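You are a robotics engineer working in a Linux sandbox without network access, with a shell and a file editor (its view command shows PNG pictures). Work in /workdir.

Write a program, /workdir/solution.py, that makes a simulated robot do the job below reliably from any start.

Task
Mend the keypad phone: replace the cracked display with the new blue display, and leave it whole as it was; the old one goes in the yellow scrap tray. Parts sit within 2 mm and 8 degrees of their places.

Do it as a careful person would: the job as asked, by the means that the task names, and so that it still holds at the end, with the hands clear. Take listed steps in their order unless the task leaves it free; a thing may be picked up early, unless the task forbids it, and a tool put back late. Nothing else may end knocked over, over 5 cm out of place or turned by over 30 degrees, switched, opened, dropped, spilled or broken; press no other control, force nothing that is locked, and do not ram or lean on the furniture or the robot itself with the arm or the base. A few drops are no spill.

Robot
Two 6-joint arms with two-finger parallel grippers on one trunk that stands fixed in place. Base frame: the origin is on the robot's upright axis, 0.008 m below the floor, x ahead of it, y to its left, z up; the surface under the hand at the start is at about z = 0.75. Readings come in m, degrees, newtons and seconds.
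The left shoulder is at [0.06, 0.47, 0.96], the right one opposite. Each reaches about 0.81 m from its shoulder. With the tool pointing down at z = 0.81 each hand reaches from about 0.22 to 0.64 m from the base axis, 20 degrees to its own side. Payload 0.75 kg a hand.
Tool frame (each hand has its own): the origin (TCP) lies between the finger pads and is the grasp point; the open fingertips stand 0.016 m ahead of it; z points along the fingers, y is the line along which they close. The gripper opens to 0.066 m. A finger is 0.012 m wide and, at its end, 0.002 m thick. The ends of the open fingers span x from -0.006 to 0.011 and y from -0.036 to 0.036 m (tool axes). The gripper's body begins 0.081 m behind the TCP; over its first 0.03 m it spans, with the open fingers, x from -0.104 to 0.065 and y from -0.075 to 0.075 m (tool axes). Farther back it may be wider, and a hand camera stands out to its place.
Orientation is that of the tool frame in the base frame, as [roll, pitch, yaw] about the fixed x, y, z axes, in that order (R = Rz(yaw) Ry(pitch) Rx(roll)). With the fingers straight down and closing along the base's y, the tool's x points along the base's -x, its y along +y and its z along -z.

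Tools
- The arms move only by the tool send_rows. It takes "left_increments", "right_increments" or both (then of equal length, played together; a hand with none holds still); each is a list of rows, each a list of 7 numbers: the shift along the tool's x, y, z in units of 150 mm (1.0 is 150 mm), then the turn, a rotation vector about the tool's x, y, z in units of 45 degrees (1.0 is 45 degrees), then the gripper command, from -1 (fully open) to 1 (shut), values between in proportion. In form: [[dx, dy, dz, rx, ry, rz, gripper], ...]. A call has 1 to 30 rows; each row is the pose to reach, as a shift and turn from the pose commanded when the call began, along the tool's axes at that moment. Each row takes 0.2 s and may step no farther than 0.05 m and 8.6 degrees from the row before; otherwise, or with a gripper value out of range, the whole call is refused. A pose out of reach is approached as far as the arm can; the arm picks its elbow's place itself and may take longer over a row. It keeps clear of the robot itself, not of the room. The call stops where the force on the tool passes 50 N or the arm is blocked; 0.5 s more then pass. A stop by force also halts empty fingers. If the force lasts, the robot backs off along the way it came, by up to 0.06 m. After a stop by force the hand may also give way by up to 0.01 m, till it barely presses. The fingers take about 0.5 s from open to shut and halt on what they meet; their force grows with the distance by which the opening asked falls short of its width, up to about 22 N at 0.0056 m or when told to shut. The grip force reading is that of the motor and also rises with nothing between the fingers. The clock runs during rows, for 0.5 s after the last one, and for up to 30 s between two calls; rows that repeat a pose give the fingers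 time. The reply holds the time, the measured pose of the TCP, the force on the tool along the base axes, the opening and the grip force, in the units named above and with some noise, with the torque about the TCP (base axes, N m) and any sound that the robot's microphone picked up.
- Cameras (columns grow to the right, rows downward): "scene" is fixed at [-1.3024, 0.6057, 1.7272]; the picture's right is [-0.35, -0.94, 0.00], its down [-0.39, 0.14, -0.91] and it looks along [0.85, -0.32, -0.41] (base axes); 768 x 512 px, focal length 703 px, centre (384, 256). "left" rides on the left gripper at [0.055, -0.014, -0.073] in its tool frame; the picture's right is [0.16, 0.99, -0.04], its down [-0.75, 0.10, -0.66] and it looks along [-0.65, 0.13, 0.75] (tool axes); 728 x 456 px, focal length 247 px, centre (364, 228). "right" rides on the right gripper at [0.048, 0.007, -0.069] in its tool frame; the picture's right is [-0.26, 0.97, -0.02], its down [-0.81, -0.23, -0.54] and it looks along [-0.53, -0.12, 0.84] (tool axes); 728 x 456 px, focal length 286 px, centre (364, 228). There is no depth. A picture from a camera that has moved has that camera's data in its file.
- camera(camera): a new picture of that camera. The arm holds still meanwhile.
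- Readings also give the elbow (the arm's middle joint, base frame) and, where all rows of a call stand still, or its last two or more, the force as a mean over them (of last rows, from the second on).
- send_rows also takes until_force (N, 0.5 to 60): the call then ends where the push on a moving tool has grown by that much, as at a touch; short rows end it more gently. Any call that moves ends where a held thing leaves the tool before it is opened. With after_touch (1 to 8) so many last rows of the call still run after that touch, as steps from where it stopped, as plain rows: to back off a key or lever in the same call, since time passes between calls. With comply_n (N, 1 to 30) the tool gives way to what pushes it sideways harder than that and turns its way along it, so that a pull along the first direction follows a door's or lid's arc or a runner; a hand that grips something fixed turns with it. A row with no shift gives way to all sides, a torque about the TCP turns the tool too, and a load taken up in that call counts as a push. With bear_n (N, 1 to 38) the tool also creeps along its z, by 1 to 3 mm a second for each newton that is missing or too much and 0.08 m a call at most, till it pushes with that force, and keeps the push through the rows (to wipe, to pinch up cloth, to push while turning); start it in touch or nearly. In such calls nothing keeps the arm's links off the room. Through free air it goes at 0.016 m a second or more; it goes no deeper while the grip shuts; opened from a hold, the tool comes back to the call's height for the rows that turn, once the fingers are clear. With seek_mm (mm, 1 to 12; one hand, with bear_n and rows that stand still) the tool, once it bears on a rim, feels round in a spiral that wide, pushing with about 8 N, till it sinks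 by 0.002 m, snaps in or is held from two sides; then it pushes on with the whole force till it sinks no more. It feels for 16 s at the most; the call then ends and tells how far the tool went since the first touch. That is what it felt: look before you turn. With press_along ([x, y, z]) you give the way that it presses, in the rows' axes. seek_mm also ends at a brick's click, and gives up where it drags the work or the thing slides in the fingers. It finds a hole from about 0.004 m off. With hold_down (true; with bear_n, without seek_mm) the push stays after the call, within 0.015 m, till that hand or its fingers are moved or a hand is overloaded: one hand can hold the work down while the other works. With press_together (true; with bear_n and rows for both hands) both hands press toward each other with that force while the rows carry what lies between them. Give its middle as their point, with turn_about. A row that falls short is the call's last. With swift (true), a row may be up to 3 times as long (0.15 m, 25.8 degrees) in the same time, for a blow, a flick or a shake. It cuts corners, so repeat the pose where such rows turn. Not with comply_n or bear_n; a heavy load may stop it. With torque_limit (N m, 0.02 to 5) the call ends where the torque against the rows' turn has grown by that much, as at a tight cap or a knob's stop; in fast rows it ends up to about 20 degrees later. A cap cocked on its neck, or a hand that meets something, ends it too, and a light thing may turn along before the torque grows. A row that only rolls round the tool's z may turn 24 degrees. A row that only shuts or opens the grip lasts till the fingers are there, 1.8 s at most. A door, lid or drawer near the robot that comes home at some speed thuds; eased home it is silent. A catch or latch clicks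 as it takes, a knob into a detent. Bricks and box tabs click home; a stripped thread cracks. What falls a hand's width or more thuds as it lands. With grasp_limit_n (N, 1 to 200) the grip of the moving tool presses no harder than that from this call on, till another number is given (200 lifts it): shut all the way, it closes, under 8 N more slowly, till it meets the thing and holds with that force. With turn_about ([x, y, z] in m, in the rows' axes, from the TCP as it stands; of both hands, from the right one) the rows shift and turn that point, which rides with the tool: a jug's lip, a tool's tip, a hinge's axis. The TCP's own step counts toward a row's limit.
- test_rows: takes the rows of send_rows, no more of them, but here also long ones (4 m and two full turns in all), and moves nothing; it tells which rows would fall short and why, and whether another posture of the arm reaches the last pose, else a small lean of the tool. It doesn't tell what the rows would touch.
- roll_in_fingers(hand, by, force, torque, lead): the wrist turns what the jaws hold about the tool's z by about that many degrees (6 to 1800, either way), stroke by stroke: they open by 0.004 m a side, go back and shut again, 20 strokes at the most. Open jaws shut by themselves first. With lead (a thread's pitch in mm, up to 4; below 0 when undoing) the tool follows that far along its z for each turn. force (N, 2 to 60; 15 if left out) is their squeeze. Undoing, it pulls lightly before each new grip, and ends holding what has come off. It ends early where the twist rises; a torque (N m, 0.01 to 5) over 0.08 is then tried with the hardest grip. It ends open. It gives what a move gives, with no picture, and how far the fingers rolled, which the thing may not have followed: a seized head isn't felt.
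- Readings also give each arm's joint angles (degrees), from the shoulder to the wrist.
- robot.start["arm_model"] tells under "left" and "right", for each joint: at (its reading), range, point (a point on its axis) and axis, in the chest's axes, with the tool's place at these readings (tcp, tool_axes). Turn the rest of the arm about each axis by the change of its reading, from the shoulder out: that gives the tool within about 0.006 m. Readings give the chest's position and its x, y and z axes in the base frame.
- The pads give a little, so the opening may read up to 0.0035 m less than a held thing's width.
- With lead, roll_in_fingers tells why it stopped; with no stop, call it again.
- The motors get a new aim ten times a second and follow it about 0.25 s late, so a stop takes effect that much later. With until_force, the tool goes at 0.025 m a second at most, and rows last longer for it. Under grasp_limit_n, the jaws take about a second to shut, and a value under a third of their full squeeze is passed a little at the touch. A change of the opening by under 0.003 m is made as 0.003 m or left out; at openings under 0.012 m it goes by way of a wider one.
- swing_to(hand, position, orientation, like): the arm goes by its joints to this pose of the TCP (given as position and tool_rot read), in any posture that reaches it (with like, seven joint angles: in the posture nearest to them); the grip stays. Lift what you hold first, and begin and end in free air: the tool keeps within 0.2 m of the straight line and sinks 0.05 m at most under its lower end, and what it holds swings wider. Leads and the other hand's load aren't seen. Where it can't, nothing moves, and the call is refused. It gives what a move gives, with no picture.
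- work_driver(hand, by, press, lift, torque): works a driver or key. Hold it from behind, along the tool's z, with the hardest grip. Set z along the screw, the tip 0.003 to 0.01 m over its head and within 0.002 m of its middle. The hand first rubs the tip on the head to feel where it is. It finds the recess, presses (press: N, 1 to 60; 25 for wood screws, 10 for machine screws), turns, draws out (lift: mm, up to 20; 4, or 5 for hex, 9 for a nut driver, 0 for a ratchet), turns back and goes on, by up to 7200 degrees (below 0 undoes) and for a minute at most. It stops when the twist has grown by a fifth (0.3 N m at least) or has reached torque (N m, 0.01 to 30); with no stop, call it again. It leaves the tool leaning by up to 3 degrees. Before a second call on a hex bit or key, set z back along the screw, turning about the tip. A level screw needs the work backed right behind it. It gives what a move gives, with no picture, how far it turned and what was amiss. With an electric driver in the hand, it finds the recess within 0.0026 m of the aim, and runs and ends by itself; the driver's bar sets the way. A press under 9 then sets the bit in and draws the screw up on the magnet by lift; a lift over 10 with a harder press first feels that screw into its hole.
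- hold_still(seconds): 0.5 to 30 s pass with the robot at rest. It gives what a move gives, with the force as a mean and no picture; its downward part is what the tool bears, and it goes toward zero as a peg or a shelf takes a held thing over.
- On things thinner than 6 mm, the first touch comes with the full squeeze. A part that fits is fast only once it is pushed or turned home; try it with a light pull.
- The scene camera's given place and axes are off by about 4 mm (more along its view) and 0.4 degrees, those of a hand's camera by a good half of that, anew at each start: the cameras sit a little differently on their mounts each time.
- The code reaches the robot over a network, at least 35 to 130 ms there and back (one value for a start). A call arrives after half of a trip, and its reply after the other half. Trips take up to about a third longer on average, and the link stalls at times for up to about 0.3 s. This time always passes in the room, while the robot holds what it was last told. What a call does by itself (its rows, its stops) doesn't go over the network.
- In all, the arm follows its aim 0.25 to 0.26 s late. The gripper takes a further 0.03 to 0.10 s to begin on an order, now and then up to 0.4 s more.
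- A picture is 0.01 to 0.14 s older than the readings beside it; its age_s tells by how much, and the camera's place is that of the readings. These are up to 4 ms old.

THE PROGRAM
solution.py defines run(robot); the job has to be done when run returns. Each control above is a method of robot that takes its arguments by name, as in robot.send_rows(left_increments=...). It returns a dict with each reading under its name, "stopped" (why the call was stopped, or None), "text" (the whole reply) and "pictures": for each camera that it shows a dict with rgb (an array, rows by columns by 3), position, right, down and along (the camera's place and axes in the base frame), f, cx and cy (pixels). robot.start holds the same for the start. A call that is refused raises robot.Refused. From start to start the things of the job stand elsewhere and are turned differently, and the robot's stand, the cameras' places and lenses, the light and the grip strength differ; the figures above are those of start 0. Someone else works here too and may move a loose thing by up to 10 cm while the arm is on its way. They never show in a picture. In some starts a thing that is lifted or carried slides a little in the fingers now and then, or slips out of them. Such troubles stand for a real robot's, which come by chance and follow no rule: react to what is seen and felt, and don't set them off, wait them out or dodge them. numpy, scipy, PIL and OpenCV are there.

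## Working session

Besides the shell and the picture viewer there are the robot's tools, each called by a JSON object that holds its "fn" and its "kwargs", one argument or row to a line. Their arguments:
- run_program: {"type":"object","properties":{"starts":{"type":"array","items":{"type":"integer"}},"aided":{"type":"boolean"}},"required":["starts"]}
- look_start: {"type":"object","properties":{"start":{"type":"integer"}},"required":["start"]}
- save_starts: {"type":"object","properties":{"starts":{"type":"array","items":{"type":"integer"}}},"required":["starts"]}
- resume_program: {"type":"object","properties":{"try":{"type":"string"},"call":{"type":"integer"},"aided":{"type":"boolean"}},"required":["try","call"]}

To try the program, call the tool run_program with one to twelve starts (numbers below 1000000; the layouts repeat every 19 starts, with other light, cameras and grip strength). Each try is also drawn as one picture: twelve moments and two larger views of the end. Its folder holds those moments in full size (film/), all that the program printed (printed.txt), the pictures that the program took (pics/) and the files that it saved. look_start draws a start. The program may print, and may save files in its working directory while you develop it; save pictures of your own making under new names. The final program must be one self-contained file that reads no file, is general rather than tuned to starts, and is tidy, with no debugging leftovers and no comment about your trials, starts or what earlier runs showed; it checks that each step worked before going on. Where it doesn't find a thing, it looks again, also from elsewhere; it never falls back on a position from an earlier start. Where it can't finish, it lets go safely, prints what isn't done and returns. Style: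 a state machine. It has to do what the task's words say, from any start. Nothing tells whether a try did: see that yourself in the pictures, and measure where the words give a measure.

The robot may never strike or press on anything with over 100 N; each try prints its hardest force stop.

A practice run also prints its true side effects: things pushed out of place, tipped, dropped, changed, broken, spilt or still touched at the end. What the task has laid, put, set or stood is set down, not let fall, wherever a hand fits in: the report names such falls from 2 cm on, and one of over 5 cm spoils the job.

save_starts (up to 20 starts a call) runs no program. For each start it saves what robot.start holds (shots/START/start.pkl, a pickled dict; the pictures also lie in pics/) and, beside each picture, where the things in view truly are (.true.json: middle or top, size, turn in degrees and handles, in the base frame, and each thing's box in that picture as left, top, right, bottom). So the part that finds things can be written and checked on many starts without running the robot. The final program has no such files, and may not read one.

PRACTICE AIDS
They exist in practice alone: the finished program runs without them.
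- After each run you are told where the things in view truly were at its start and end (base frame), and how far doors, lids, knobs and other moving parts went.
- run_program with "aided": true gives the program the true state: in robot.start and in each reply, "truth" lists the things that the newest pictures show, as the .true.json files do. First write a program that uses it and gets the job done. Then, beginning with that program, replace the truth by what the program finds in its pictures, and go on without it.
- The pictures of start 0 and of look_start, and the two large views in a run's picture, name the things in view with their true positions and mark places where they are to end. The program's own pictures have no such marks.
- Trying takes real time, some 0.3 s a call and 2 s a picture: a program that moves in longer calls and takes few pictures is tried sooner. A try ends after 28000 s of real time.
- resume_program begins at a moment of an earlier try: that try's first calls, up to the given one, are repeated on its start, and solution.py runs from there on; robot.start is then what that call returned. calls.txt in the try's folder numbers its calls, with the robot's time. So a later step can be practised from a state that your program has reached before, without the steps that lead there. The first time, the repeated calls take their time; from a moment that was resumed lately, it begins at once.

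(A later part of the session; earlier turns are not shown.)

```bash
cd /workdir && sed -n 1,300p src/g_job.py
```

```text
# ---------------------------------------------------------------- the job

# Expected errors of a guessed pose: across, in height, in tilt and in yaw.
ROUGH = (15 * MM, 20 * MM, 3 * DEG, 10 * DEG)
LYING = (6 * MM, 6 * MM, 0.7 * DEG, 8 * DEG)
LOOSE = (4 * MM, 4 * MM, 6 * DEG, 5 * DEG)
CLOSE = (2 * MM, 2 * MM, 0.5 * DEG, 1 * DEG)
# Views of the closed phone for calibration: distance, yaw, lean and roll.
FAR_VIEWS = [(0.14, 0, 0, 0), (0.12, 40, 5, 0), (0.12, -40, 5, 0)]
NEAR_VIEWS = [(0.06, -60, 0, 0), (0.06, 0, 0, 14), (0.07, 0, 20, 0), (0.06, 0, 0, -14), (0.06, 60, 0, 0)]
CARRY_HEIGHT = 44 * MM
TOUCH, TUG, HOLD, PUSH, PULL, PRESS = 5, 14, 20, 22, 28, 38      # newtons
MOST_SETBACKS, MOST_STEPS = 8, 400


class Place(enum.Enum):
    TABLE = "on the table"
    TRAY = "in the scrap tray"
    PHONE = "in the phone"


State = enum.Enum("State", "FIND_PHONE CALIBRATE SURVEY PLAN REACH BRACE GRIP PULL LIFT PARK SCRAP INSERT "
                           "PRESS CHECK NEXT RECOVER SEARCH GIVE_UP FINISH END")


class Job:
    """The state machine: each state is the method of its name, and gives the next state."""

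    def __init__(self, robot):
        self.robot, self.sounds = robot, []
        self.arms = [Arm(robot, name, self.sounds) for name in ("left", "right")]
        self.high = min(arm.hand[2, 3] for arm in self.arms)
        self.set_scale(np.array([0.97, 0.97, 0.88]))
        self.main = self.helper = self.arm = self.phone = self.table = self.tray = self.board = None
        self.grasp = self.width = self.then = None
        self.way_back = []
        self.pulling, self.setbacks, self.bad_widths, self.heard_before = False, 0, [], 0

    def set_scale(self, scale):
        self.scale = scale
        self.cover, self.keypad, self.clamp, self.old, self.new = self.parts = make_parts(scale)
        self.closed = (HOLDER + CLOSED_CASE).scaled(scale) + self.keypad.seated
        self.todo = [(self.cover, Place.TABLE), (self.keypad, Place.TABLE), (self.clamp, Place.TABLE),
                     (self.old, Place.TRAY), (self.new, Place.PHONE), (self.clamp, Place.PHONE),
                     (self.keypad, Place.PHONE), (self.cover, Place.PHONE)]

    @property
    def part(self):
        return self.todo[0][0]

    @property
    def place(self):
        return self.todo[0][1]

    def run(self):
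        state = State.FIND_PHONE
        state = vars(self).pop('resumed', state)  #DEV
        for step in itertools.count():
            if state is State.END:
                return
            if step == MOST_STEPS:
                state = State.GIVE_UP
            dbg_state(self, state)  #DEV
            try:
                state = getattr(self, state.name.lower())()
            except (Setback, self.robot.Refused) as trouble:
                print(f"Setback: {trouble}")
                state = self.after_setback(state)

    def after_setback(self, state):
        self.setbacks += 1
        if state in (State.GIVE_UP, State.FINISH):
            return State.FINISH if state is State.GIVE_UP else State.END
        if self.setbacks > MOST_SETBACKS:
            return State.GIVE_UP
        if self.board is None:
            return State.FIND_PHONE if self.table is None else State.SURVEY
        return State.RECOVER

    # Getting about

    def withdraw(self, arm):
        aside = shift(0.30, 0.75 * arm.shoulder[1], self.high) @ DOWN
        if norm(gap(arm.hand, aside)[:3]) > 0.03:
            arm.go(shift(z=np.clip(self.high - 0.2 - arm.hand[2, 3], 0.03, 0.08)) @ arm.hand)
            arm.go(aside, pace=0.04)

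    def use(self, arm):
        self.arm = arm
        self.withdraw(self.arms[arm is self.arms[0]])

    def travel(self, goal, above=20 * MM):
        """Go low over the things to a point above the goal."""
        arm, level = self.arm, self.table.height + CARRY_HEIGHT
        if arm.hand[2, 3] < level - 3 * MM:
            arm.go(shift(z=level - arm.hand[2, 3]) @ arm.hand, pace=0.008)
        arm.go(shift(z=max(level - goal[2, 3], above)) @ goal, pace=0.02)
        arm.aim_at(goal)

    # Finding things

    def sight_phone(self, view, heights, near, radius):
        return view.search(self.closed, (RED, origin_of(self.cover.seat), 20 * MM), heights, near, radius, ROUGH)

    def first_views(self):
        for arm in self.arms:
            yield arm.look()
        for x, y in ((0.24, 0.05), (0.24, 0.16), (0.34, 0.05)):
            for arm in self.arms:
                self.use(arm)
                arm.go(shift(x, np.sign(arm.shoulder[1]) * y, self.high) @ DOWN)
                yield arm.look()

    def find_phone(self):
        for view in self.first_views():
            sighting = self.sight_phone(view, self.high - np.arange(0.14, 0.40, 0.02), np.array([0.4, 0]), 0.35)
            if sighting:
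                self.phone = levelled(sighting.frame)
                self.main, self.helper = sorted(self.arms, key=lambda arm: norm(arm.shoulder - origin_of(self.phone)))
                return State.CALIBRATE
        raise Setback("the phone is not to be seen")

    def study_phone(self, arm):
        """Calibrate an arm on the closed phone, whose size is measured on the way. Gives the phone's pose."""
        self.use(arm)
        phone, views, frames = self.phone, [], []
        heading = np.arctan2(*(origin_of(phone) - arm.shoulder)[1::-1])
        for plan in (FAR_VIEWS, NEAR_VIEWS):
            for distance, yaw, lean, roll in plan:
                arm.go(arm.vantage(origin_of(phone), distance, heading / 3 + yaw * DEG, lean * DEG, roll * DEG))
                view = arm.look()
                sighting = view.fit(self.closed, phone, ROUGH) or self.sight_phone(
                    view, phone[2, 3] + np.arange(-0.04, 0.06, 0.012), origin_of(phone), 0.1)
                if sighting:
                    views.append(view)
                    frames.append(sighting.frame)
                    phone = levelled(sighting.frame)
            if len(views) < len(plan) - 1:
                raise Setback(f"the {arm.name} camera lost sight of the phone")
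            for _ in range(2):
                phone, growth = arm.calibrate(views, frames, self.closed)
                self.set_scale(self.scale * growth)
                frames = [view.fit(self.closed, phone, CLOSE).frame for view in views]
        print('   ', arm.name, 'res %.2f' % arm.residual, len(views), 'scale', self.scale * 100, 'phone', origin_of(phone) / MM)  #DEV
        return phone

    def calibrate(self):
        self.phone = seen_by_helper = self.study_phone(self.helper)
        self.phone = self.study_phone(self.main)
        self.helper.base = self.phone @ inv(seen_by_helper)
        self.table = Table(self.phone[2, 3] + TABLE_LEVEL * self.scale[2])
        for part in self.parts:
            part.frame = self.phone @ part.seat
        return State.SURVEY

    def mistaken(self, view, part, sighting):
        """Whether something else has been taken for a display: the new one's glass is plain and blue."""
        streaks, blue = view.glass(sighting.frame)
        if part in (self.old, self.new): print('      glass %.2f %.2f match %.2f' % (streaks, blue, sighting.matched), part.name)  #DEV
        return part is (self.old if streaks < 0.13 and blue > 0.1 else self.new)

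    def spot(self, view, part, near, radius):
        """Look for a part that lies on the table or on something low."""
        heights = self.table.height + part.size[2] + np.array([0, 10, 20, 30]) * MM
        for _ in range(2):
            sighting = view.search(part.shape, part.key, heights, near, radius, LYING)
            if not (sighting and self.mistaken(view, part, sighting)):
                return sighting
            view.mask(part.corners(sighting.frame))
        return None

    def overviews(self, arm):
        """Views of an arm's side of the table, from other places after each setback."""
        self.use(arm)
        if arm.grip > -1:
            arm.set_fingers(FULL_OPENING)
        x, first, height = [(0.29, 0.02, 0.22), (0.33, 0.06, 0.17), (0.26, 0.03, 0.25)][self.setbacks // 2 % 3]
        for y in first + np.array([0, 0.16, 0.32]):
            arm.go(shift(x, np.sign(arm.shoulder[1]) * y, self.table.height + height) @ spin(y=10 * DEG) @ DOWN)
            yield arm.look()

    def look_for(self, part):
        """Map the table anew, and find the part and the tray on it."""
        views = [view for arm in sorted(self.arms, key=lambda arm: arm is not self.arm) for view in self.overviews(arm)]
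        self.table.forget()
        for view in views:
            self.table.note_bare(view)
            self.table.note_yellow(view)
        tray = self.table.tray()
        if tray is not None:
            self.tray = tray
        elif self.tray is None or self.place is Place.TRAY:
            raise Setback("the scrap tray is not to be seen")
        dbg_map(self)  #DEV
        found = list(filter(None, (self.spot(view, part, origin_of(view.hand), 0.32) for view in views)))
        if not found:
            raise Setback(f"the {part.name} is not to be seen")
        part.frame = levelled(max(found, key=lambda sighting: sighting.matched * sighting.in_view).frame)

    def survey(self):
        self.look_for(self.new)
        self.board = self.new.frame
        return State.PLAN

    def search(self):
        self.look_for(self.part)
        return State.PLAN

    def sight_part(self, view):
        """Find the part where it lies under the hand. Tells whether it is about where it was thought to be."""
        part = self.part
        sighting = view.fit(part.shape, part.frame, LOOSE)
        if not sighting or sighting.matched < 0.7:
            sighting = self.spot(view, part, origin_of(part.frame), 0.14) or sighting
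            sighting = view.fit(part.shape, sighting.frame, LOOSE)
        dbg_fit('take', part.frame, sighting)  #DEV
        if not sighting:
            raise Setback(f"the {part.name} is not where it was")
        frame = sighting.frame if tilt_of(sighting.frame) > 4 * DEG else levelled(sighting.frame)
        moved, part.frame = gap(part.frame, frame), frame
        return norm(moved[:3]) < 15 * MM and norm(moved[3:]) < 10 * DEG

    def sight_held(self):
        """Measure how the part sits in the fingers. Gives the view."""
        self.expect_held()
        part, view = self.part, self.arm.look()
        guesses = (view.hand @ shift(x * MM) @ spin(y=turn * DEG) @ inv(self.grasp)
                   for turn in (0, 12, -12) for x in (0, 5, -5))
        expected = view.hand @ inv(self.grasp)
        held = max((view.fit(part.shape, guess, LOOSE) for guess in guesses),
                   key=lambda sighting: sighting.matched - 0.5 * norm(gap(expected, sighting.frame)[3:]))
        dbg_fit('held', expected, held)  #DEV
        if held:
            self.grasp = inv(held.frame) @ view.hand
        part.frame = view.hand @ inv(self.grasp)
        return view

    def sight_body(self, view, guess):
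        """The phone's body, by what shows of it beside the part."""
        beside = {self.cover: self.keypad.seated, self.keypad: self.clamp.seated}
        dbg_fit('body', guess, view.fit(beside.get(self.part, KEYPAD_POCKET.scaled(self.scale)), guess, CLOSE, (6, 4, 3, 2, 2)))  #DEV
        return view.fit(beside.get(self.part, KEYPAD_POCKET.scaled(self.scale)), guess, CLOSE, (6, 4, 3, 2, 2))

    def follow_body(self, view):
        """The body has some play in its holder: keep its pose up to date."""
        body = self.sight_body(view, self.phone)
        if body.in_view > 0.15 and body.matched > 0.7:
            self.phone = body.frame

    def off_seat(self, body):
        """The part's pose as seen from its seat in the body."""
        return inv(body @ self.part.seat) @ self.part.frame

    def at_seat(self):
        return norm(origin_of(self.off_seat(self.phone))) < 6 * MM

    # Choosing

    def tray_pose(self, arm, grasp):
        """The best pose for the cracked display in the tray, and its cost."""
        yaws = np.arange(0, 360, 15) * DEG
        frames = self.tray @ shift(z=self.old.size[2]) @ pose(rotation(yaws[:, None] * [0, 0, 1]))
        across = (inv(self.tray) @ frames @ grasp)[:, 1, 1] ** 2
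        costs = arm.strain(frames @ grasp) + 1.5 * across
        return frames[costs.argmin()], costs.min()

    def plan(self):
        """Choose arm and grasp; where none serves for the whole way, the part goes by way of the table."""
        if self.place is Place.TRAY and self.table.tray() is None:
            return State.SEARCH
        part, options = self.part, []
        turns = range(4) if part in (self.old, self.new) else (0, 2)
        for arm, quarters, lean in itertools.product([self.main] if self.at_seat() else self.arms,
                                                     turns, range(-24, 25, 4)):
            grasp, width = part.grasp(quarters, lean * DEG), part.size[1 - quarters % 2]
            cost = arm.strain(part.frame @ grasp) + (lean / 10) ** 2 + (quarters > 0) + 9 * self.bad_widths.count(width)
            options.append((cost + 12, arm, grasp, width, State.PARK))
            if self.place is Place.TRAY:
                options.append((cost + self.tray_pose(arm, grasp)[1], arm, grasp, width, State.SCRAP))
            if self.place is Place.PHONE and arm is self.main and quarters == 0:
                options.append((cost + arm.strain(self.phone @ part.seat @ grasp), arm, grasp, width, State.INSERT))
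        cost, arm, self.grasp, self.width, self.then = min(options, key=lambda option: option[0])
        if np.isinf(cost):
            raise Setback(f"the {part.name} is out of reach")
        print('   ', arm.name, 'cost %.1f' % cost, 'yaw %.0f' % (yaw_of(self.grasp @ DOWN) / DEG), 'lean %.0f' % (180 - tilt_of(self.grasp) / DEG), self.then)  #DEV
        self.use(arm)
        return State.REACH

    def free_spot(self):
        """A pose for the part on the bare table, within reach of the arm that needs it next."""
        part, table = self.part, self.table
        taken = table.under(self.phone, HOLDER_SIZE * self.scale) | table.under(self.board, 2 * self.new.size)
        taken |= np.roll(~table.bare & (table.points[..., 0] > self.phone[0, 3] + 0.08), -9, axis=0)
        for other in self.parts:
            if other is not part:
                taken |= table.under(other.frame, other.size)
        taker = self.main
        if self.place is Place.TRAY:
            taker = min(self.arms, key=lambda arm: norm(arm.shoulder - origin_of(self.tray)))
        for margin in (16 * MM, 6 * MM, 0):
```

```bash
cd /workdir && sed -n 300,580p src/g_job.py
```

```text
        for margin in (16 * MM, 6 * MM, 0):
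            room = part.size + 14 * MM + margin + 24 * MM * np.abs(self.grasp[:3, 1])
            frames = table.spots(room, taken) @ shift(z=part.size[2])
            way = origin_of(frames) - origin_of(self.phone)
            costs = (self.arm.strain(frames @ self.grasp) + 8 * norm(way, axis=1)
                     + np.minimum(*(taker.strain(frames @ part.grasp(0, lean * DEG)) + lean / 10 for lean in (0, 12))))
            if self.place is Place.TABLE:
                costs += 3 * np.isfinite(self.helper.strain(frames @ part.grasp(0, 20 * DEG)))
            if np.isfinite(costs).any() and costs.min() < (np.inf if margin == 0 else 7):
                print('    spot', origin_of(frames[costs.argmin()]) / MM, 'yaw %.0f cost %.1f margin %.0f' % (yaw_of(frames[costs.argmin()]) / DEG, costs.min(), margin / MM))  #DEV
                return frames[costs.argmin()]
        raise Setback(f"there is no room for the {part.name} on the table")

    # Taking a part

    def holding(self):
        return self.arm.grip > 0.99 and self.arm.opening > 15 * MM

    def expect_held(self):
        if not self.holding():
            raise Setback(f"the {self.part.name} slipped out of the fingers")

    def reach(self):
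        """Bring the open fingers down on both sides of the part."""
        arm, part = self.arm, self.part
        self.travel(part.frame @ self.grasp, above=35 * MM)
        arm.set_fingers(self.width + 14 * MM)
        for clearance in (7 * MM, 3 * MM):
            if not self.sight_part(arm.look()):
                return State.PLAN
            arm.aim_at(part.frame @ self.grasp)
            if arm.off_line > 0.8 * MM or arm.height > part.depth + RUN_UP:
                arm.settle(part.depth + clearance, 0.8 * MM)
        if self.at_seat():
            print('    was', fmt(gap(np.eye(4), self.off_seat(self.sight_body(LASTVIEW, self.phone).frame))))  #DEV
            arm.set_fingers(self.width + 6 * MM)
        arm.creep(0, TOUCH)
        if arm.height > 1.2 * MM:
            raise Setback(f"the fingers don't get down beside the {part.name}")
        self.pulling = part.clicks and self.at_seat()
        return State.BRACE if self.pulling else State.GRIP

    def brace(self):
        """Hold the phone down at its lower end with the other hand, lest it comes out of its holder."""
        helper = self.helper
        spot = np.array([-46, 9 * np.sign(helper.shoulder[1]), 13.5 if self.part is self.cover else 4]) * MM
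        point = origin_of(self.phone @ shift(*spot * self.scale))
        helper.set_fingers(8 * MM)
        way = helper.way_beside(self.main, point, self.table.height + 18 * MM)
        if way is None:
            return State.GRIP
        for hand in [shift(z=0.06) @ way[0], *way[:-1]]:
            helper.go(hand, pace=0.01 if self.way_back else 0.03)
            self.way_back.append(hand)
        helper.aim_at(way[-1])
        helper.creep(-10 * MM, HOLD)
        print('    helper', fmt(gap(helper.goal, helper.hand)), helper.force)  #DEV
        if abs(helper.height) > 7 * MM:
            raise Setback(f"the {helper.name} hand didn't come down on the phone")
        return State.GRIP

    def unbrace(self):
        helper = self.helper
        if self.way_back and helper.hand[2, 3] < self.way_back[-1][2, 3] - 8 * MM:
            helper.aim_at(helper.hand)
            helper.ease()
            helper.creep(4 * MM, TOUCH)
        while self.way_back:
            helper.go(self.way_back.pop(), pace=0.01)
        self.use(self.arm)

    def grip(self):
        arm, part = self.arm, self.part
        arm.set_fingers(0)
        print('    width %.1f for %.1f' % (arm.opening / MM, self.width / MM), fmt(gap(arm.goal, arm.hand)))  #DEV
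        if abs(arm.opening - self.width) > 4 * MM:
            arm.set_fingers(self.width + 14 * MM)
            self.bad_widths.append(self.width)
            raise Setback(f"the fingers didn't get hold of the {part.name}")
        self.grasp = inv(part.frame) @ arm.hand
        arm.aim_at(arm.hand)
        return State.PULL if self.pulling else State.LIFT

    def pull(self):
        """Pull a part out of its catch. If the phone's body comes along, push it back into its holder."""
        arm, part = self.arm, self.part
        arm.creep(3 * MM, PULL)
        self.unbrace()
        if arm.height < part.depth + MM:
            arm.creep(part.depth + 1.5 * MM, PULL)
        view = self.sight_held()
        body = max((self.sight_body(view, guess) for guess in (self.phone, part.frame @ inv(part.seat))),
                   key=lambda sighting: sighting.matched)
        print('    apart', fmt(gap(np.eye(4), self.off_seat(body.frame))), 'height %.1f' % (arm.height / MM)); truths('body')  #DEV
        if arm.height < 3 * MM:
            raise Setback(f"the {part.name} doesn't come off")
        if body.matched < 0.5 or self.off_seat(body.frame)[2, 3] > arm.height / 3:
            self.pulling = False
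            return State.LIFT
        print(f"Setback: the phone's body came along with the {part.name}")
        self.setbacks += 1
        self.heard_before = len(self.sounds)
        arm.creep(-3 * MM, PULL)
        self.release()
        return State.PLAN if self.clicked() else State.PRESS

    def lift(self):
        arm = self.arm
        if arm.height < self.part.size[2]:
            arm.creep(self.part.size[2], TUG)
        self.expect_held()
        if arm.height < 3 * MM:
            self.release()
            raise Setback(f"the {self.part.name} is stuck")
        return self.then

    # Putting a part down

    def release(self):
        arm = self.arm
        self.part.frame = levelled(arm.hand @ inv(self.grasp))
        arm.ease()
        arm.set_fingers(arm.opening + 8 * MM)
        arm.steer(*[arm.on_line(arm.height + rise * MM, 1) for rise in (2, 6, 10, 14)])

    def set_down(self, frame):
        arm = self.arm
        arm.aim_at(frame @ self.grasp)
        arm.settle(8 * MM, 2.5 * MM)
        arm.creep(-9 * MM, TOUCH)
        self.expect_held()
        print('    touch', fmt(gap(arm.goal, arm.hand)), arm.force)  #DEV
        if not -7 * MM < arm.height < 4 * MM:
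            self.table.bare &= ~self.table.under(frame, self.part.size)
            raise Setback(f"the {self.part.name} didn't come to rest where it should")
        self.release()

    def park(self):
        frame = self.free_spot()
        self.travel(frame @ self.grasp)
        self.sight_held()
        self.set_down(frame)
        return State.NEXT if self.place is Place.TABLE else State.PLAN

    def scrap(self):
        arm, part = self.arm, self.part
        for _ in range(4):
            self.travel(self.tray_pose(arm, self.grasp)[0] @ self.grasp, above=40 * MM)
            view = self.sight_held()
            view.mask(part.corners(part.frame))
            self.table.note_yellow(view)
            tray = self.table.tray()
            if tray is None:
                return State.PARK
            moved, self.tray = norm(gap(self.tray, tray)[:3]), tray
            dbg_map(self)  #DEV
            frame, cost = self.tray_pose(arm, self.grasp)
            if np.isinf(cost):
                return State.PARK
            if moved < 12 * MM:
                break
        self.set_down(frame)
        view = arm.look()
        self.sight_part(view)
        seen, colours = view.colours(carried(part.frame, Outline(0, 0, 0, 62, 50, 8, GOLD).points))
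        print('    yellow %.2f' % yellowness(*colours)[seen].mean()); truths('cracked', 'scrap tray')  #DEV
        if yellowness(*colours)[seen].sum() < 0:
            raise Setback(f"the {part.name} doesn't lie in the tray")
        return State.NEXT

    def insert(self):
        """Lower the part onto its seat, again and again until it sinks in."""
        arm, part = self.arm, self.part
        self.travel(self.phone @ part.seat @ self.grasp)
        self.heard_before = len(self.sounds)
        for attempt in range(9):
            if attempt % 3 == 0:
                arm.settle(part.size[2] + 6 * MM, 1.5 * MM)
                view = self.sight_held()
                view.mask(part.corners(part.frame))
                if part is not self.cover:
                    self.follow_body(view)
                goal = self.phone @ part.seat @ self.grasp
                if arm.spare_reach(goal) < 10 * MM or (part.seat @ self.grasp)[2, 3] < -0.3 * MM:
                    return State.PARK
                arm.aim_at(goal)
            arm.settle(part.rim + 2.5 * MM, 0.5 * MM)
            arm.creep(-2 * MM, TOUCH)
            print('    peck', fmt(gap(arm.goal, arm.hand)), arm.force, self.sounds[self.heard_before:])  #DEV
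            sunk = arm.height < (1.6 if part.clicks else 0.6) * MM
            if part.clicks and not self.clicked() and (sunk or attempt % 3 == 2):
                arm.creep(-2 * MM, PUSH)
                print('    push', fmt(gap(arm.goal, arm.hand)), arm.force, self.sounds[self.heard_before:])  #DEV
            if sunk or self.clicked():
                break
        self.expect_held()
        self.release()
        return State.CHECK

    def clicked(self):
        return self.sounds[self.heard_before:][-1:] == ["snap"]

    def press(self):
        """Press the part home with the fingertips on its two side rails."""
        arm, part = self.arm, self.part
        hand = part.frame @ pose(self.grasp[:3, :3])
        arm.aim_at(hand)
        arm.set_fingers(part.size[1] - 7 * MM)
        arm.settle(4 * MM, 0.6 * MM)
        arm.creep(-4 * MM, PRESS)
        print('    press', fmt(gap(arm.goal, arm.hand)), arm.force, arm.opening, self.sounds[self.heard_before:])  #DEV
        arm.ease()
        arm.go(shift(z=15 * MM) @ hand, pace=0.005)
        if not self.clicked():
            raise Setback(f"the {part.name} doesn't click home")
        return State.NEXT if self.place is Place.PHONE else State.PLAN

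    def check(self):
        """See that the part sits in its seat, and that no catch has been left open."""
        arm, part = self.arm, self.part
        arm.set_fingers(FULL_OPENING)
        view = arm.look()
        self.follow_body(view)
        sighting = view.fit(part.shape, self.phone @ part.seat, LOOSE)
        dbg_fit('check', self.phone @ part.seat, sighting); truths('body', part.name[-6:] if part is not self.new else 'new')  #DEV
        if not sighting:
            raise Setback(f"the {part.name} is not in its seat")
        part.frame = sighting.frame
        off = part.corners(self.off_seat(self.phone)) - part.corners(np.eye(4))
        print('    off', np.abs(off[:, :2]).max() / MM, off[:, 2].max() / MM)  #DEV
        if not self.clicked() and (np.abs(off[:, :2]).max() > 2 * MM or off[:, 2].max() > (3 if part.clicks else 1.3) * MM):
            raise Setback(f"the {part.name} sits askew")
        open_catches = sum(later.clicks for later, place in self.todo[1:] if place is Place.PHONE)
        if part.clicks and (not self.clicked() or self.sounds.count("pop") - self.sounds.count("snap") > open_catches):
            return State.PRESS
        return State.NEXT

    def next(self):
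        self.todo.pop(0)
        self.setbacks, self.bad_widths = 0, []
        return State.PLAN if self.todo else State.FINISH

    # When something has gone wrong, and the end

    def let_go(self):
        """Lower what the hand holds until it rests, and open the fingers."""
        self.arm.aim_at(self.arm.hand)
        self.arm.creep(self.table.height - self.arm.hand[2, 3], TOUCH)
        self.release()

    def recover(self):
        self.unbrace()
        if self.pulling and self.holding():
            self.let_go()
        self.pulling = False
        self.arm.go(shift(z=15 * MM) @ self.arm.hand, pace=0.005)
        if self.holding():
            return State.PARK
        return State.SEARCH if self.arm.grip > 0.99 or self.setbacks % 2 == 0 else State.PLAN

    def give_up(self):
        print("Not done: " + "; ".join(f"{part.name} {place.value}" for part, place in self.todo))
        if self.way_back:
            self.unbrace()
        if self.arm is not None and self.holding():
            self.let_go()
        return State.FINISH

    def finish(self):
        for arm in self.arms:
            self.withdraw(arm)
        return State.END


def run(robot):
    Job(robot).run()
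```

```bash
cd /workdir && cat src/a_geom.py src/b_shapes.py src/c_things.py src/d_view.py src/f_table.py
```

```text
import copy
import enum
import itertools
import re

import cv2
import numpy as np
from scipy.spatial.transform import Rotation

MM = 0.001
DEG = np.pi / 180


class Setback(Exception):
    """A step did not work out, but may be tried again."""


# ---------------------------------------------------------------- geometry
# Poses are 4 x 4 matrices; most helpers also take whole stacks of them.

inv = np.linalg.inv
norm = np.linalg.norm


def pose(axes=np.eye(3), origin=np.zeros(3)):
    axes, origin = np.asarray(axes, float), np.asarray(origin, float)
    out = np.zeros(np.broadcast_shapes(axes.shape[:-2], origin.shape[:-1]) + (4, 4))
    out[..., :3, :3], out[..., :3, 3], out[..., 3, 3] = axes, origin, 1
    return out


def rotation(vector):
    vector = np.asarray(vector, float)
    return Rotation.from_rotvec(vector.reshape(-1, 3)).as_matrix().reshape(vector.shape + (3,))


def square_axes(rows):
    return Rotation.from_matrix(np.array(rows, float).T).as_matrix()


def shift(x=0.0, y=0.0, z=0.0):
    return pose(origin=[x, y, z])


def spin(x=0.0, y=0.0, z=0.0):
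    return pose(rotation([x, y, z]))


def origin_of(frame):
    return frame[..., :3, 3]


def yaw_of(frame):
    return np.arctan2(frame[1, 0], frame[0, 0])


def tilt_of(frame):
    return np.arccos(np.clip(frame[2, 2], -1, 1))


def levelled(frame):
    return shift(*origin_of(frame)) @ spin(z=yaw_of(frame))


def carried(frame, points):
    return points @ np.swapaxes(frame[..., :3, :3], -1, -2) + frame[..., None, :3, 3]


def nudged(frame, step):
    """The frame shifted by step[:3] and turned about its own origin by step[3:]."""
    return pose(rotation(step[..., 3:]) @ frame[..., :3, :3], origin_of(frame) + step[..., :3])


def gap(start, goal):
    """The step that nudges start onto goal."""
    turn = Rotation.from_matrix(goal[:3, :3] @ start[:3, :3].T).as_rotvec()
    return np.concatenate([origin_of(goal) - origin_of(start), turn])


def wrapped(angle):
    return (angle + np.pi) % (2 * np.pi) - np.pi


def robust_fit(misses, values, spread, width, rounds):
    """Values that bring misses(values), in pixels, near zero.

    Misses far beyond width are ignored; each value is expected within its spread of zero.
    """
    for _ in range(rounds):
        miss = misses(values)
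        slope = np.stack([(misses(values + 1e-3 * d) - miss) * 1e3 for d in np.diag(spread)])
        weighted = slope * 4 / (1 + (miss / width) ** 2) ** 2
        values = values - spread * np.linalg.solve(weighted @ slope.T + np.eye(len(values)),
                                                   weighted @ miss + values / spread)
    return values


# ---------------------------------------------------------------- what the things look like
# Proportions in nominal mm; the true size is measured anew each time. A thing's frame lies
# in the middle of its top, with x toward the earpiece and z up.

# Weights on log(red, green, blue) that rise from a mark's surroundings to the mark.
RED = (1.3, -1.3, 0.0)
GREEN = (-1.6, 1.6, 0.0)
BLUE = (-1.3, 0.0, 1.3)
GOLD = (1.3, 0.0, -1.3)
PALE = (2.4, -1.2, 0.0)
WHITE = (1.6, -1.8, 1.4)
DARK = (-0.8, -0.8, -0.8)
BLACK = (1.0, -2.5, 0.0)


class Outline:
    """A rounded rectangle. With a wall it is a solid (> 0) or a hole (< 0) that deep."""

    def __init__(self, x, y, z, length, width, radius, hue, wall=0.0):
        angles = (np.arange(4)[:, None] + np.linspace(0, 1, 7)).ravel() * np.pi / 2
        outward = np.stack([np.cos(angles), np.sin(angles), 0 * angles], 1)
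        corners = np.repeat([(1, 1, 0), (-1, 1, 0), (-1, -1, 0), (1, -1, 0)], 7, axis=0)
        ring = corners * [length / 2 - radius, width / 2 - radius, 0] + radius * outward + [x, y, z]
        closed = np.hstack([ring, outward])[np.r_[:len(ring), 0]]
        way = np.r_[0, np.cumsum(norm(np.diff(closed[:, :3], axis=0), axis=1))]
        count = 2 * int(np.sqrt(length + width) * 2.2)
        stops = (np.arange(count) + 0.5) * way[-1] / count
        samples = np.stack([np.interp(stops, way, column) for column in closed.T], 1)
        self.points, self.outward = samples[:, :3] * MM, samples[:, 3:]
        self.ring, self.hue, self.wall = ring * MM, hue, wall * MM


def disc(x, y, z, radius, hue):
    return Outline(x, y, z, 2 * radius, 2 * radius, radius, hue)


def less(hue):
    return tuple(-weight for weight in hue)


class Shape:
    """Points along edges that show in a picture."""

    def __init__(self, points, along, hues, walls):
        self.points, self.along, self.hues, self.walls = points, along, hues, walls

    @classmethod
    def of(cls, outlines):
        counts = [len(o.points) for o in outlines]
        return cls(np.vstack([o.points for o in outlines]),
                   np.cross([0, 0, 1], np.vstack([o.outward for o in outlines])),
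                   np.repeat([o.hue for o in outlines], counts, axis=0),
                   np.repeat([o.wall for o in outlines], counts))

    def fields(self):
        return self.points, self.along, self.hues, self.walls

    def __add__(self, other):
        return Shape(*map(np.concatenate, zip(self.fields(), other.fields())))

    def __getitem__(self, chosen):
        return Shape(*(field[chosen] for field in self.fields()))

    def scaled(self, scale):
        return Shape(self.points * scale, self.along, self.hues, self.walls * scale[2])

    def moved(self, frame):
        return Shape(carried(frame, self.points), self.along @ frame[:3, :3].T, self.hues, self.walls)

    def seen_from(self, eye):
        """The edge points: at the foot of each wall that faces the eye, else at its top."""
        facing = np.sum((eye[..., None, :] - self.points) * np.cross(self.along, [0, 0, 1]), -1)
        return self.points - ((facing * self.walls > 0) * np.abs(self.walls))[..., None] * [0, 0, 1]


PLATE = Shape.of([Outline(0, 0, -11.3, 169.7, 105.2, 6.4, BLACK, 8.5)])
HOLDER = PLATE[np.abs(PLATE.points[:, 1]) > 36 * MM] + Shape.of(
    [disc(x, y, -9.7, 3.8, PALE) for x in (-75.7, 75.7) for y in (-43.4, 43.4)])
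CLOSED_CASE = Shape.of([Outline(0, 0, 10, 126, 51.6, 8.8, RED, 11),
                        Outline(25.7, 0, 9.3, 38.2, 35.6, 2.9, less(RED), -0.8),
                        Outline(-32.4, 0, 9.3, 44.7, 38.6, 2.1, less(RED), -0.8)])
KEYPAD_POCKET = Shape.of([Outline(-33.7, 0, 0, 50, 43.4, 0.5, GREEN, -2)] + [
    disc(x, y, -1.6, 2.5, RED) for x in (-15.6, -25.6, -34.2, -42.8, -51.4) for y in (-13.1, 0, 13.1)])
GLASS = np.stack(np.mgrid[-9:16, -12:13, :1], -1)[:, :, 0] * MM
HOLDER_SIZE = np.array([170, 105, 10]) * MM
TABLE_LEVEL = -21.5 * MM


class Part:
    """A loose part of the phone.

    key gives the hue, middle and breadth of a patch on it; seat is the part's place along and above the body's top;
    the fingertips go depth below its top, and it begins to engage rim above its seat.
    """

    def __init__(self, name, scale, outlines, key, size, seat, depth, rim, clicks=False, grasp_at=0):
        self.name, self.clicks, self.shape = name, clicks, Shape.of(outlines).scaled(scale)
        unit = scale * MM
        self.key, self.size = (key[0], key[1] * unit, key[2] * MM), size * unit
        self.depth, self.rim, self.grasp_at = depth * unit[2], rim * unit[2], grasp_at * unit[0]
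        self.seat = shift(seat[0] * unit[0], 0, seat[1] * unit[2])
        self.seated = self.shape.moved(self.seat)
        self.frame = None
        self.shape.tag = name  #DEV

    def grasp(self, quarters, lean):
        """The hand in the part's frame, turned by so many quarters and leaning about the line of the pinch."""
        between = shift(self.grasp_at, 0, 4.9 * MM * abs(np.sin(lean)) - self.depth)
        return between @ spin(z=quarters * np.pi / 2) @ spin(y=-lean) @ DOWN

    def corners(self, frame):
        return carried(frame, self.size * list(itertools.product((-0.5, 0.5), (-0.5, 0.5), (-1, 0))))


def make_parts(scale):
    cover = Part("front cover", scale,
                 [Outline(0, 0, 0, 126, 51.65, 9.2, RED, 10),
                  Outline(25.4, 0, 0.5, 38.4, 35.05, 2.4, less(RED), -1.6),
                  Outline(-32.7, 0, 0.5, 46.1, 40.15, 2.3, less(RED), -1.6)],
                 key=(RED, (-2, 0, 0), 20), size=(126, 52, 10), seat=(-0.5, 10),
                 depth=5.5, rim=3, clicks=True, grasp_at=10)
    keypad = Part("keypad", scale,
                  [Outline(15.5, 13.1, 0, 7.9, 10.1, 2.6, GREEN), Outline(15.5, -13.1, 0, 7.9, 10.1, 2.6, RED),
                   Outline(-11.5, 0, 0, 5.3, 3.7, 1.5, DARK), Outline(-20, 0, 0, 5.3, 3.7, 1.8, DARK)],
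                  key=(RED, (15.5, -13.1, 0), 8), size=(54, 42, 11), seat=(-31, 9.45), depth=7.7, rim=2)
    clamp = Part("display clamp", scale,
                 [Outline(0, 0, 0, 50.2, 44.2, 1.7, PALE), Outline(2.6, 0, 0, 38.5, 35.3, 0.5, less(PALE), -0.4),
                  Outline(29.4, 0, 1.2, 4, 13, 1.9, GOLD)],
                 key=(GOLD, (29.4, 0, 1.2), 4), size=(66, 44, 6), seat=(22.9, 5.8), depth=4, rim=4.4, clicks=True)
    strip = Outline(-20.6, 0, 0, 4.8, 30.1, 0.3, GOLD)
    display = dict(size=(46, 38, 6), seat=(22.8, 4.4), depth=3, rim=2)
    old = Part("cracked display", scale,
               [strip, Outline(2.4, 0, 0, 38.1, 35.1, 0.3, less(PALE)), Outline(0, 0, 0, 46.2, 38, 0.5, WHITE)],
               key=(GOLD, (-20.6, 0, 0), 5), **display)
    new = Part("new display", scale, [strip, Outline(2.4, 0, 0, 38.1, 35.1, 0.3, BLUE)],
               key=(BLUE, (2.4, 0, 0), 35), **display)
    return cover, keypad, clamp, old, new


# ---------------------------------------------------------------- pictures

LOG_FLOOR = 12      # added to grey levels before their logarithm is taken


class Sighting:
    """Where a shape was fitted, the share of it in view, and the share of that which matched."""

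    def __init__(self, frame, in_view, matched):
        self.frame, self.in_view, self.matched = frame, in_view, matched

    def __bool__(self):
        return bool(self.in_view > 0.4 and self.matched > 0.55)


class View:
    """One picture of a hand camera."""

    def __init__(self, arm, picture):
        self.arm, self.opening = arm, arm.opening
        self.joints = arm.solve(camera_frame(picture) @ inv(arm.mount), arm.joints)
        self.rgb = cv2.GaussianBlur(np.asarray(picture["rgb"], np.float32), (0, 0), 0.6)
        self.log = np.log(self.rgb + LOG_FLOOR)
        self.focal = picture["f"]
        self.centre = np.array([picture["cx"], picture["cy"]]) - 0.5
        self.refresh()

    def refresh(self):
        """Take over the arm's present calibration, and mask the fingers."""
        self.hand = self.arm.hand_at(self.joints)
        self.eye = self.hand @ self.arm.eye_in_hand()
        self.clear = np.zeros(self.rgb.shape[:2], np.float32)
        self.clear[4:-4, 4:-4] = 1
        for side in (1, -1):
            self.mask(carried(self.hand, finger_corners(self.opening, side, 75 * MM)))

    def mask(self, points):
        hull = cv2.convexHull(np.clip(self.project(points), -3000, 3000).astype(np.int32))
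        cv2.fillConvexPoly(self.clear, hull, 0)
        cv2.polylines(self.clear, [hull], True, 0, 7)

    def project(self, points, eye=None):
        local = carried(inv(self.eye if eye is None else eye), points)
        return self.centre + self.focal * local[..., :2] / np.maximum(local[..., 2:], MM)

    def cast(self, pixels, height):
        """Where the rays through these pixels meet a level plane."""
        rays = np.c_[(pixels - self.centre) / self.focal, np.ones(len(pixels))] @ self.eye[:3, :3].T
        return origin_of(self.eye) + rays * (height - self.eye[2, 3]) / np.minimum(rays[:, 2:], -1e-3)

    @staticmethod
    def sample(image, pixels):
        flat = pixels.reshape(-1, 2).astype(np.float32)
        sheet = np.resize(flat, (len(flat) // 1024 + 1, 1024, 2))
        values = cv2.remap(image, sheet, None, cv2.INTER_LINEAR, borderMode=cv2.BORDER_REPLICATE)
        return values.reshape((-1,) + image.shape[2:])[:len(flat)].reshape(pixels.shape[:-1] + image.shape[2:])

    def colours(self, points):
        """Which of the points are in view, and the logarithms of their red, green and blue."""
        pixels = self.project(points)
        return self.sample(self.clear, pixels) > 0.99, np.moveaxis(self.sample(self.log, pixels), -1, 0)

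    def glass(self, frame):
        """How streaky and how blue a display's glass looks."""
        seen, (red, _, blue) = self.colours(carried(frame, GLASS))
        if not seen.any():
            return 0.0, 0.0
        streaks = cv2.morphologyEx(cv2.blur(red, (2, 2)), cv2.MORPH_TOPHAT, np.ones((7, 7), np.uint8))
        return np.percentile(streaks[seen], 90), np.median((blue - red)[seen])

    def trace(self, shape, frame):
        """The shape's edge points, their pixels, and the outward direction at each."""
        eye = inv(frame) @ self.eye
        points = shape.seen_from(origin_of(eye))
        pixels = self.project(points, eye)
        along = self.project(points + shape.along * MM, eye) - pixels
        outward = along[..., ::-1] * [-1, 1] / (norm(along, axis=-1, keepdims=True) + 1e-9)
        return points, pixels, outward

    def likeness(self, shape, frames, slack):
        """For each frame, the mean contrast across the shape's edges, slack pixels to each side."""
        _, pixels, outward = self.trace(shape, frames)
        step = self.sample(self.log, pixels - slack * outward) - self.sample(self.log, pixels + slack * outward)
        contrast = np.clip(np.sum(step * shape.hues, -1), -0.3, 1)
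        return np.where(self.sample(self.clear, pixels) > 0.5, contrast, 0.15).mean(-1)

    def edges(self, shape, frame, slack):
        """The true edges within slack pixels of the shape's, and how many of these are in view."""
        points, pixels, outward = self.trace(shape, frame)
        way = np.arange(-2 * slack - 6, 2 * slack + 7) / 2
        line = pixels[:, None] + way[:, None] * outward[:, None]
        beside = outward[:, None, ::-1] * [-1, 1]
        colour = sum(self.sample(self.rgb, line + k * beside) for k in (-1, 0, 1)) / 3
        level = np.sum(np.log(colour + LOG_FLOOR) * shape.hues[:, None], -1)
        step = (level[:, 3:-9] - level[:, 9:-3]) * (1 - 0.5 * (way[6:-6] / slack) ** 2)
        best = step.argmax(1) + 6
        near = colour[np.arange(len(best))[:, None], best[:, None] + np.arange(-5, 6)]
        change = np.sum((near[:, 2:] - near[:, :-2]) * (near[:, 8:9] - near[:, 2:3]), -1)
        change = np.maximum(change - 0.4 * change[:, 2:-2].max(1, keepdims=True), 0) + 1e-9
        offset = way[best] + change @ np.arange(-2, 2.5, 0.5) / change.sum(1)
        visible = self.sample(self.clear, pixels) > 0.99
        sharp = visible & (step.max(1) > 0.22)
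        return Edges(self, points[sharp], (pixels + offset[:, None] * outward)[sharp], outward[sharp]), visible.sum()

    def fit(self, shape, guess, spread, slacks=(8, 5, 3, 2, 2)):
        """Fit a shape near a guess; spread holds the expected errors: across, in height, in tilt, in yaw."""
        spread = np.array(spread)[[0, 0, 1, 2, 2, 3]]
        step = np.zeros(6)
        for slack in slacks:
            edges, visible = self.edges(shape, nudged(guess, step), slack)
            step = robust_fit(lambda s: edges.misses(inv(nudged(guess, s)) @ self.eye),
                              step, spread, slack ** 1.3 / 3, 3)
        frame = nudged(guess, step)
        hits = np.sum(np.abs(edges.misses(inv(frame) @ self.eye)) < 1)
        return Sighting(frame, visible / len(shape.points), hits / max(visible, 1))

    def search(self, shape, key, heights, near, radius, spread):
        """Look for a level shape. key gives the hue, middle and breadth of a patch on it."""
        hue, anchor, breadth = key
        span = int(1.8 * breadth * self.focal / max(self.eye[2, 3] - max(heights), 0.06)) + 4
        response = cv2.morphologyEx(cv2.blur(self.log @ np.float32(hue), (3, 3)), cv2.MORPH_TOPHAT,
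                                    np.ones((span, span), np.uint8)) * self.clear
        pixels = np.argwhere(response > 0.15)[np.argsort(-response[response > 0.15]), ::-1]
        turns = rotation(np.arange(0, 360, 5)[:, None] * [0, 0, DEG])
        order = np.argsort(np.arange(len(shape.points)) * 0.618034 % 1)
        leads = []
        for height in heights:
            spots = self.cast(pixels, height)
            spots = spots[norm(spots[:, :2] - near[:2], axis=1) < radius]
            if not len(spots):
                continue
            cells = np.round(spots[:, :2] / (3 * MM)) @ [1, 1000]
            spots = spots[np.sort(np.unique(cells, return_index=True)[1])[:1500]]
            frames = pose(turns, spots[:, None] - turns @ anchor).reshape(-1, 4, 4)
            for count, kept in ((10, 3000), (40, 200), (len(order), 1)):
                distance = norm(origin_of(frames) - origin_of(self.eye), axis=1)
                slack = np.maximum(2 * MM * self.focal / distance, 1.8)[:, None, None]
                score = self.likeness(shape[order[:count]], frames, slack)
                frames = frames[np.argsort(-score)[:kept]]
            leads.append((score.max(), frames[0]))
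        leads.sort(key=lambda lead: -lead[0])
        found = [self.fit(shape, frame, spread, (5, 4, 3, 2, 2)) for _, frame in leads[:3]]
        return max(found, key=lambda s: (bool(s), s.matched * s.in_view ** 0.3), default=None)


class Edges:
    """Points of a shape, with the edges that were found for them in a view."""

    def __init__(self, view, points, pixels, outward):
        self.view, self.points, self.pixels, self.outward = view, points, pixels, outward

    def misses(self, eye, scale=1.0):
        return np.sum((self.view.project(self.points * scale, eye) - self.pixels) * self.outward, -1)


def camera_frame(picture):
    return pose(square_axes([picture["right"], picture["down"], picture["along"]]), picture["position"])


def finger_corners(opening, side, length):
    """A finger's far, inner edge from above down to the tip, and its near, outer edge back up."""
    far, near, outer = np.array([(-4.9, -0.13, 0), (4.9, -0.13, 0), (4.9, 2.0, 0)]) * MM
    corners = np.array([far + np.multiply((-0.35, 0.095, -1), length), far, near,
                        outer, outer + np.multiply((0.205, 0.43, -1), length)])
    return (corners + [0, opening / 2, 0]) * [1, side, 1]


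def finger_shape(opening):
    points, along = [], []
    for side in (1, -1):
        corners = finger_corners(opening, side, 20 * MM)
        for first in (0, 1, 3):
            edge = corners[first + 1] - corners[first]
            points += [corners[first] + share * edge for share in np.linspace(0.15, 0.85, 10)]
            along += [-side * edge / norm(edge)] * 10
    return Shape(np.array(points), np.array(along), np.tile(DARK, (60, 1)), np.zeros(60))


# ---------------------------------------------------------------- the table

CELL = 4 * MM
TRAY_SIZE = np.array([105, 80, 20]) * MM
TRAY_FLOOR = 4 * MM


def yellowness(red, green, blue):
    """1 for the tray's yellow, 0 for glare, -1 for any other colour."""
    yellow = (np.minimum(red, green) - blue > 0.35) & (np.abs(red - green - 0.15) < 0.3)
    return np.where(yellow, 1, np.where(red > np.log(245 + LOG_FLOOR), 0, -1))


def box_mean(cells, size, yaw):
    """For each cell, the mean over a box of this size and yaw around it."""
    reach = np.arange(-25, 26) * CELL
    local = np.stack(np.meshgrid(reach, reach, indexing="ij"), -1) @ spin(z=yaw)[:2, :2]
    box = np.all(np.abs(local) <= size[:2] / 2, -1)
    return cv2.filter2D(np.float32(cells), -1, np.float32(box) / box.sum(), borderType=cv2.BORDER_CONSTANT)


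class Table:
    """A map of the table top: where it is bare, and where it is yellow."""

    def __init__(self, height):
        self.height = height
        x, y = np.meshgrid(np.arange(0.18, 0.68, CELL), np.arange(-0.6, 0.6, CELL), indexing="ij")
        self.points = np.stack([x, y, np.full_like(x, height)], -1)
        self.forget()

    def forget(self):
        self.bare = np.zeros(self.points.shape[:2], bool)
        self.yellow = np.zeros(self.points.shape[:2])

    def colours(self, view, height):
        seen, colours = view.colours(self.points + [0, 0, height])
        steep = norm(self.points - origin_of(view.eye), axis=-1) < 1.7 * (view.eye[2, 3] - self.height)
        return seen & steep, colours

    def note_bare(self, view):
        seen, (red, green, _) = self.colours(view, 0)
        if seen.any():
            greenish = seen & (green - red > np.percentile((green - red)[seen], 85) - 0.11)
            self.bare |= greenish & (green > np.median(green[greenish]) - 0.7)

    def note_yellow(self, view):
        votes = []
        for height in (TRAY_FLOOR, TRAY_SIZE[2]):
            seen, colours = self.colours(view, height)
            votes.append(seen * yellowness(*colours))
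        votes = np.min(votes, axis=0)
        self.yellow = np.where(votes != 0, votes, self.yellow)

    def top(self):
        """The cells within the outline of the largest stretch of bare table."""
        outlines, _ = cv2.findContours(cv2.medianBlur(np.uint8(self.bare), 7), cv2.RETR_LIST, cv2.CHAIN_APPROX_SIMPLE)
        cells = np.zeros(self.bare.shape, np.uint8)
        if outlines:
            cv2.fillConvexPoly(cells, cv2.convexHull(max(outlines, key=cv2.contourArea)), 1)
        return cells > 0

    def under(self, frame, size):
        local = carried(inv(levelled(frame)), self.points)
        return np.all(np.abs(local[..., :2]) <= size[:2] / 2, -1)

    def tray(self):
        """The middle of the tray's floor, with x along its long side; None if it is not on the map."""
        yaws = np.arange(0, 180, 10) * DEG
        yellow = np.where(self.top(), self.yellow, -1)
        scores = np.array([box_mean(yellow, TRAY_SIZE, yaw) for yaw in yaws])
        if scores.max() < 0.3:
            return None
        turn, row, column = np.nonzero(scores > scores.max() - 0.04)
        yaw = np.angle(np.exp(2j * yaws[turn]).sum()) / 2
        return shift(*self.points[row, column].mean(0)) @ shift(z=TRAY_FLOOR) @ spin(z=yaw)

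    def spots(self, size, taken):
        """Poses on the table at which a box of this size finds room."""
        free = (cv2.medianBlur(np.uint8(self.bare), 3) > 0) & self.top() & ~taken
        return np.concatenate([pose(spin(z=yaw)[:3, :3], self.points[box_mean(free, size, yaw) > 0.999])
                               for yaw in np.arange(-90, 91, 15) * DEG])
```

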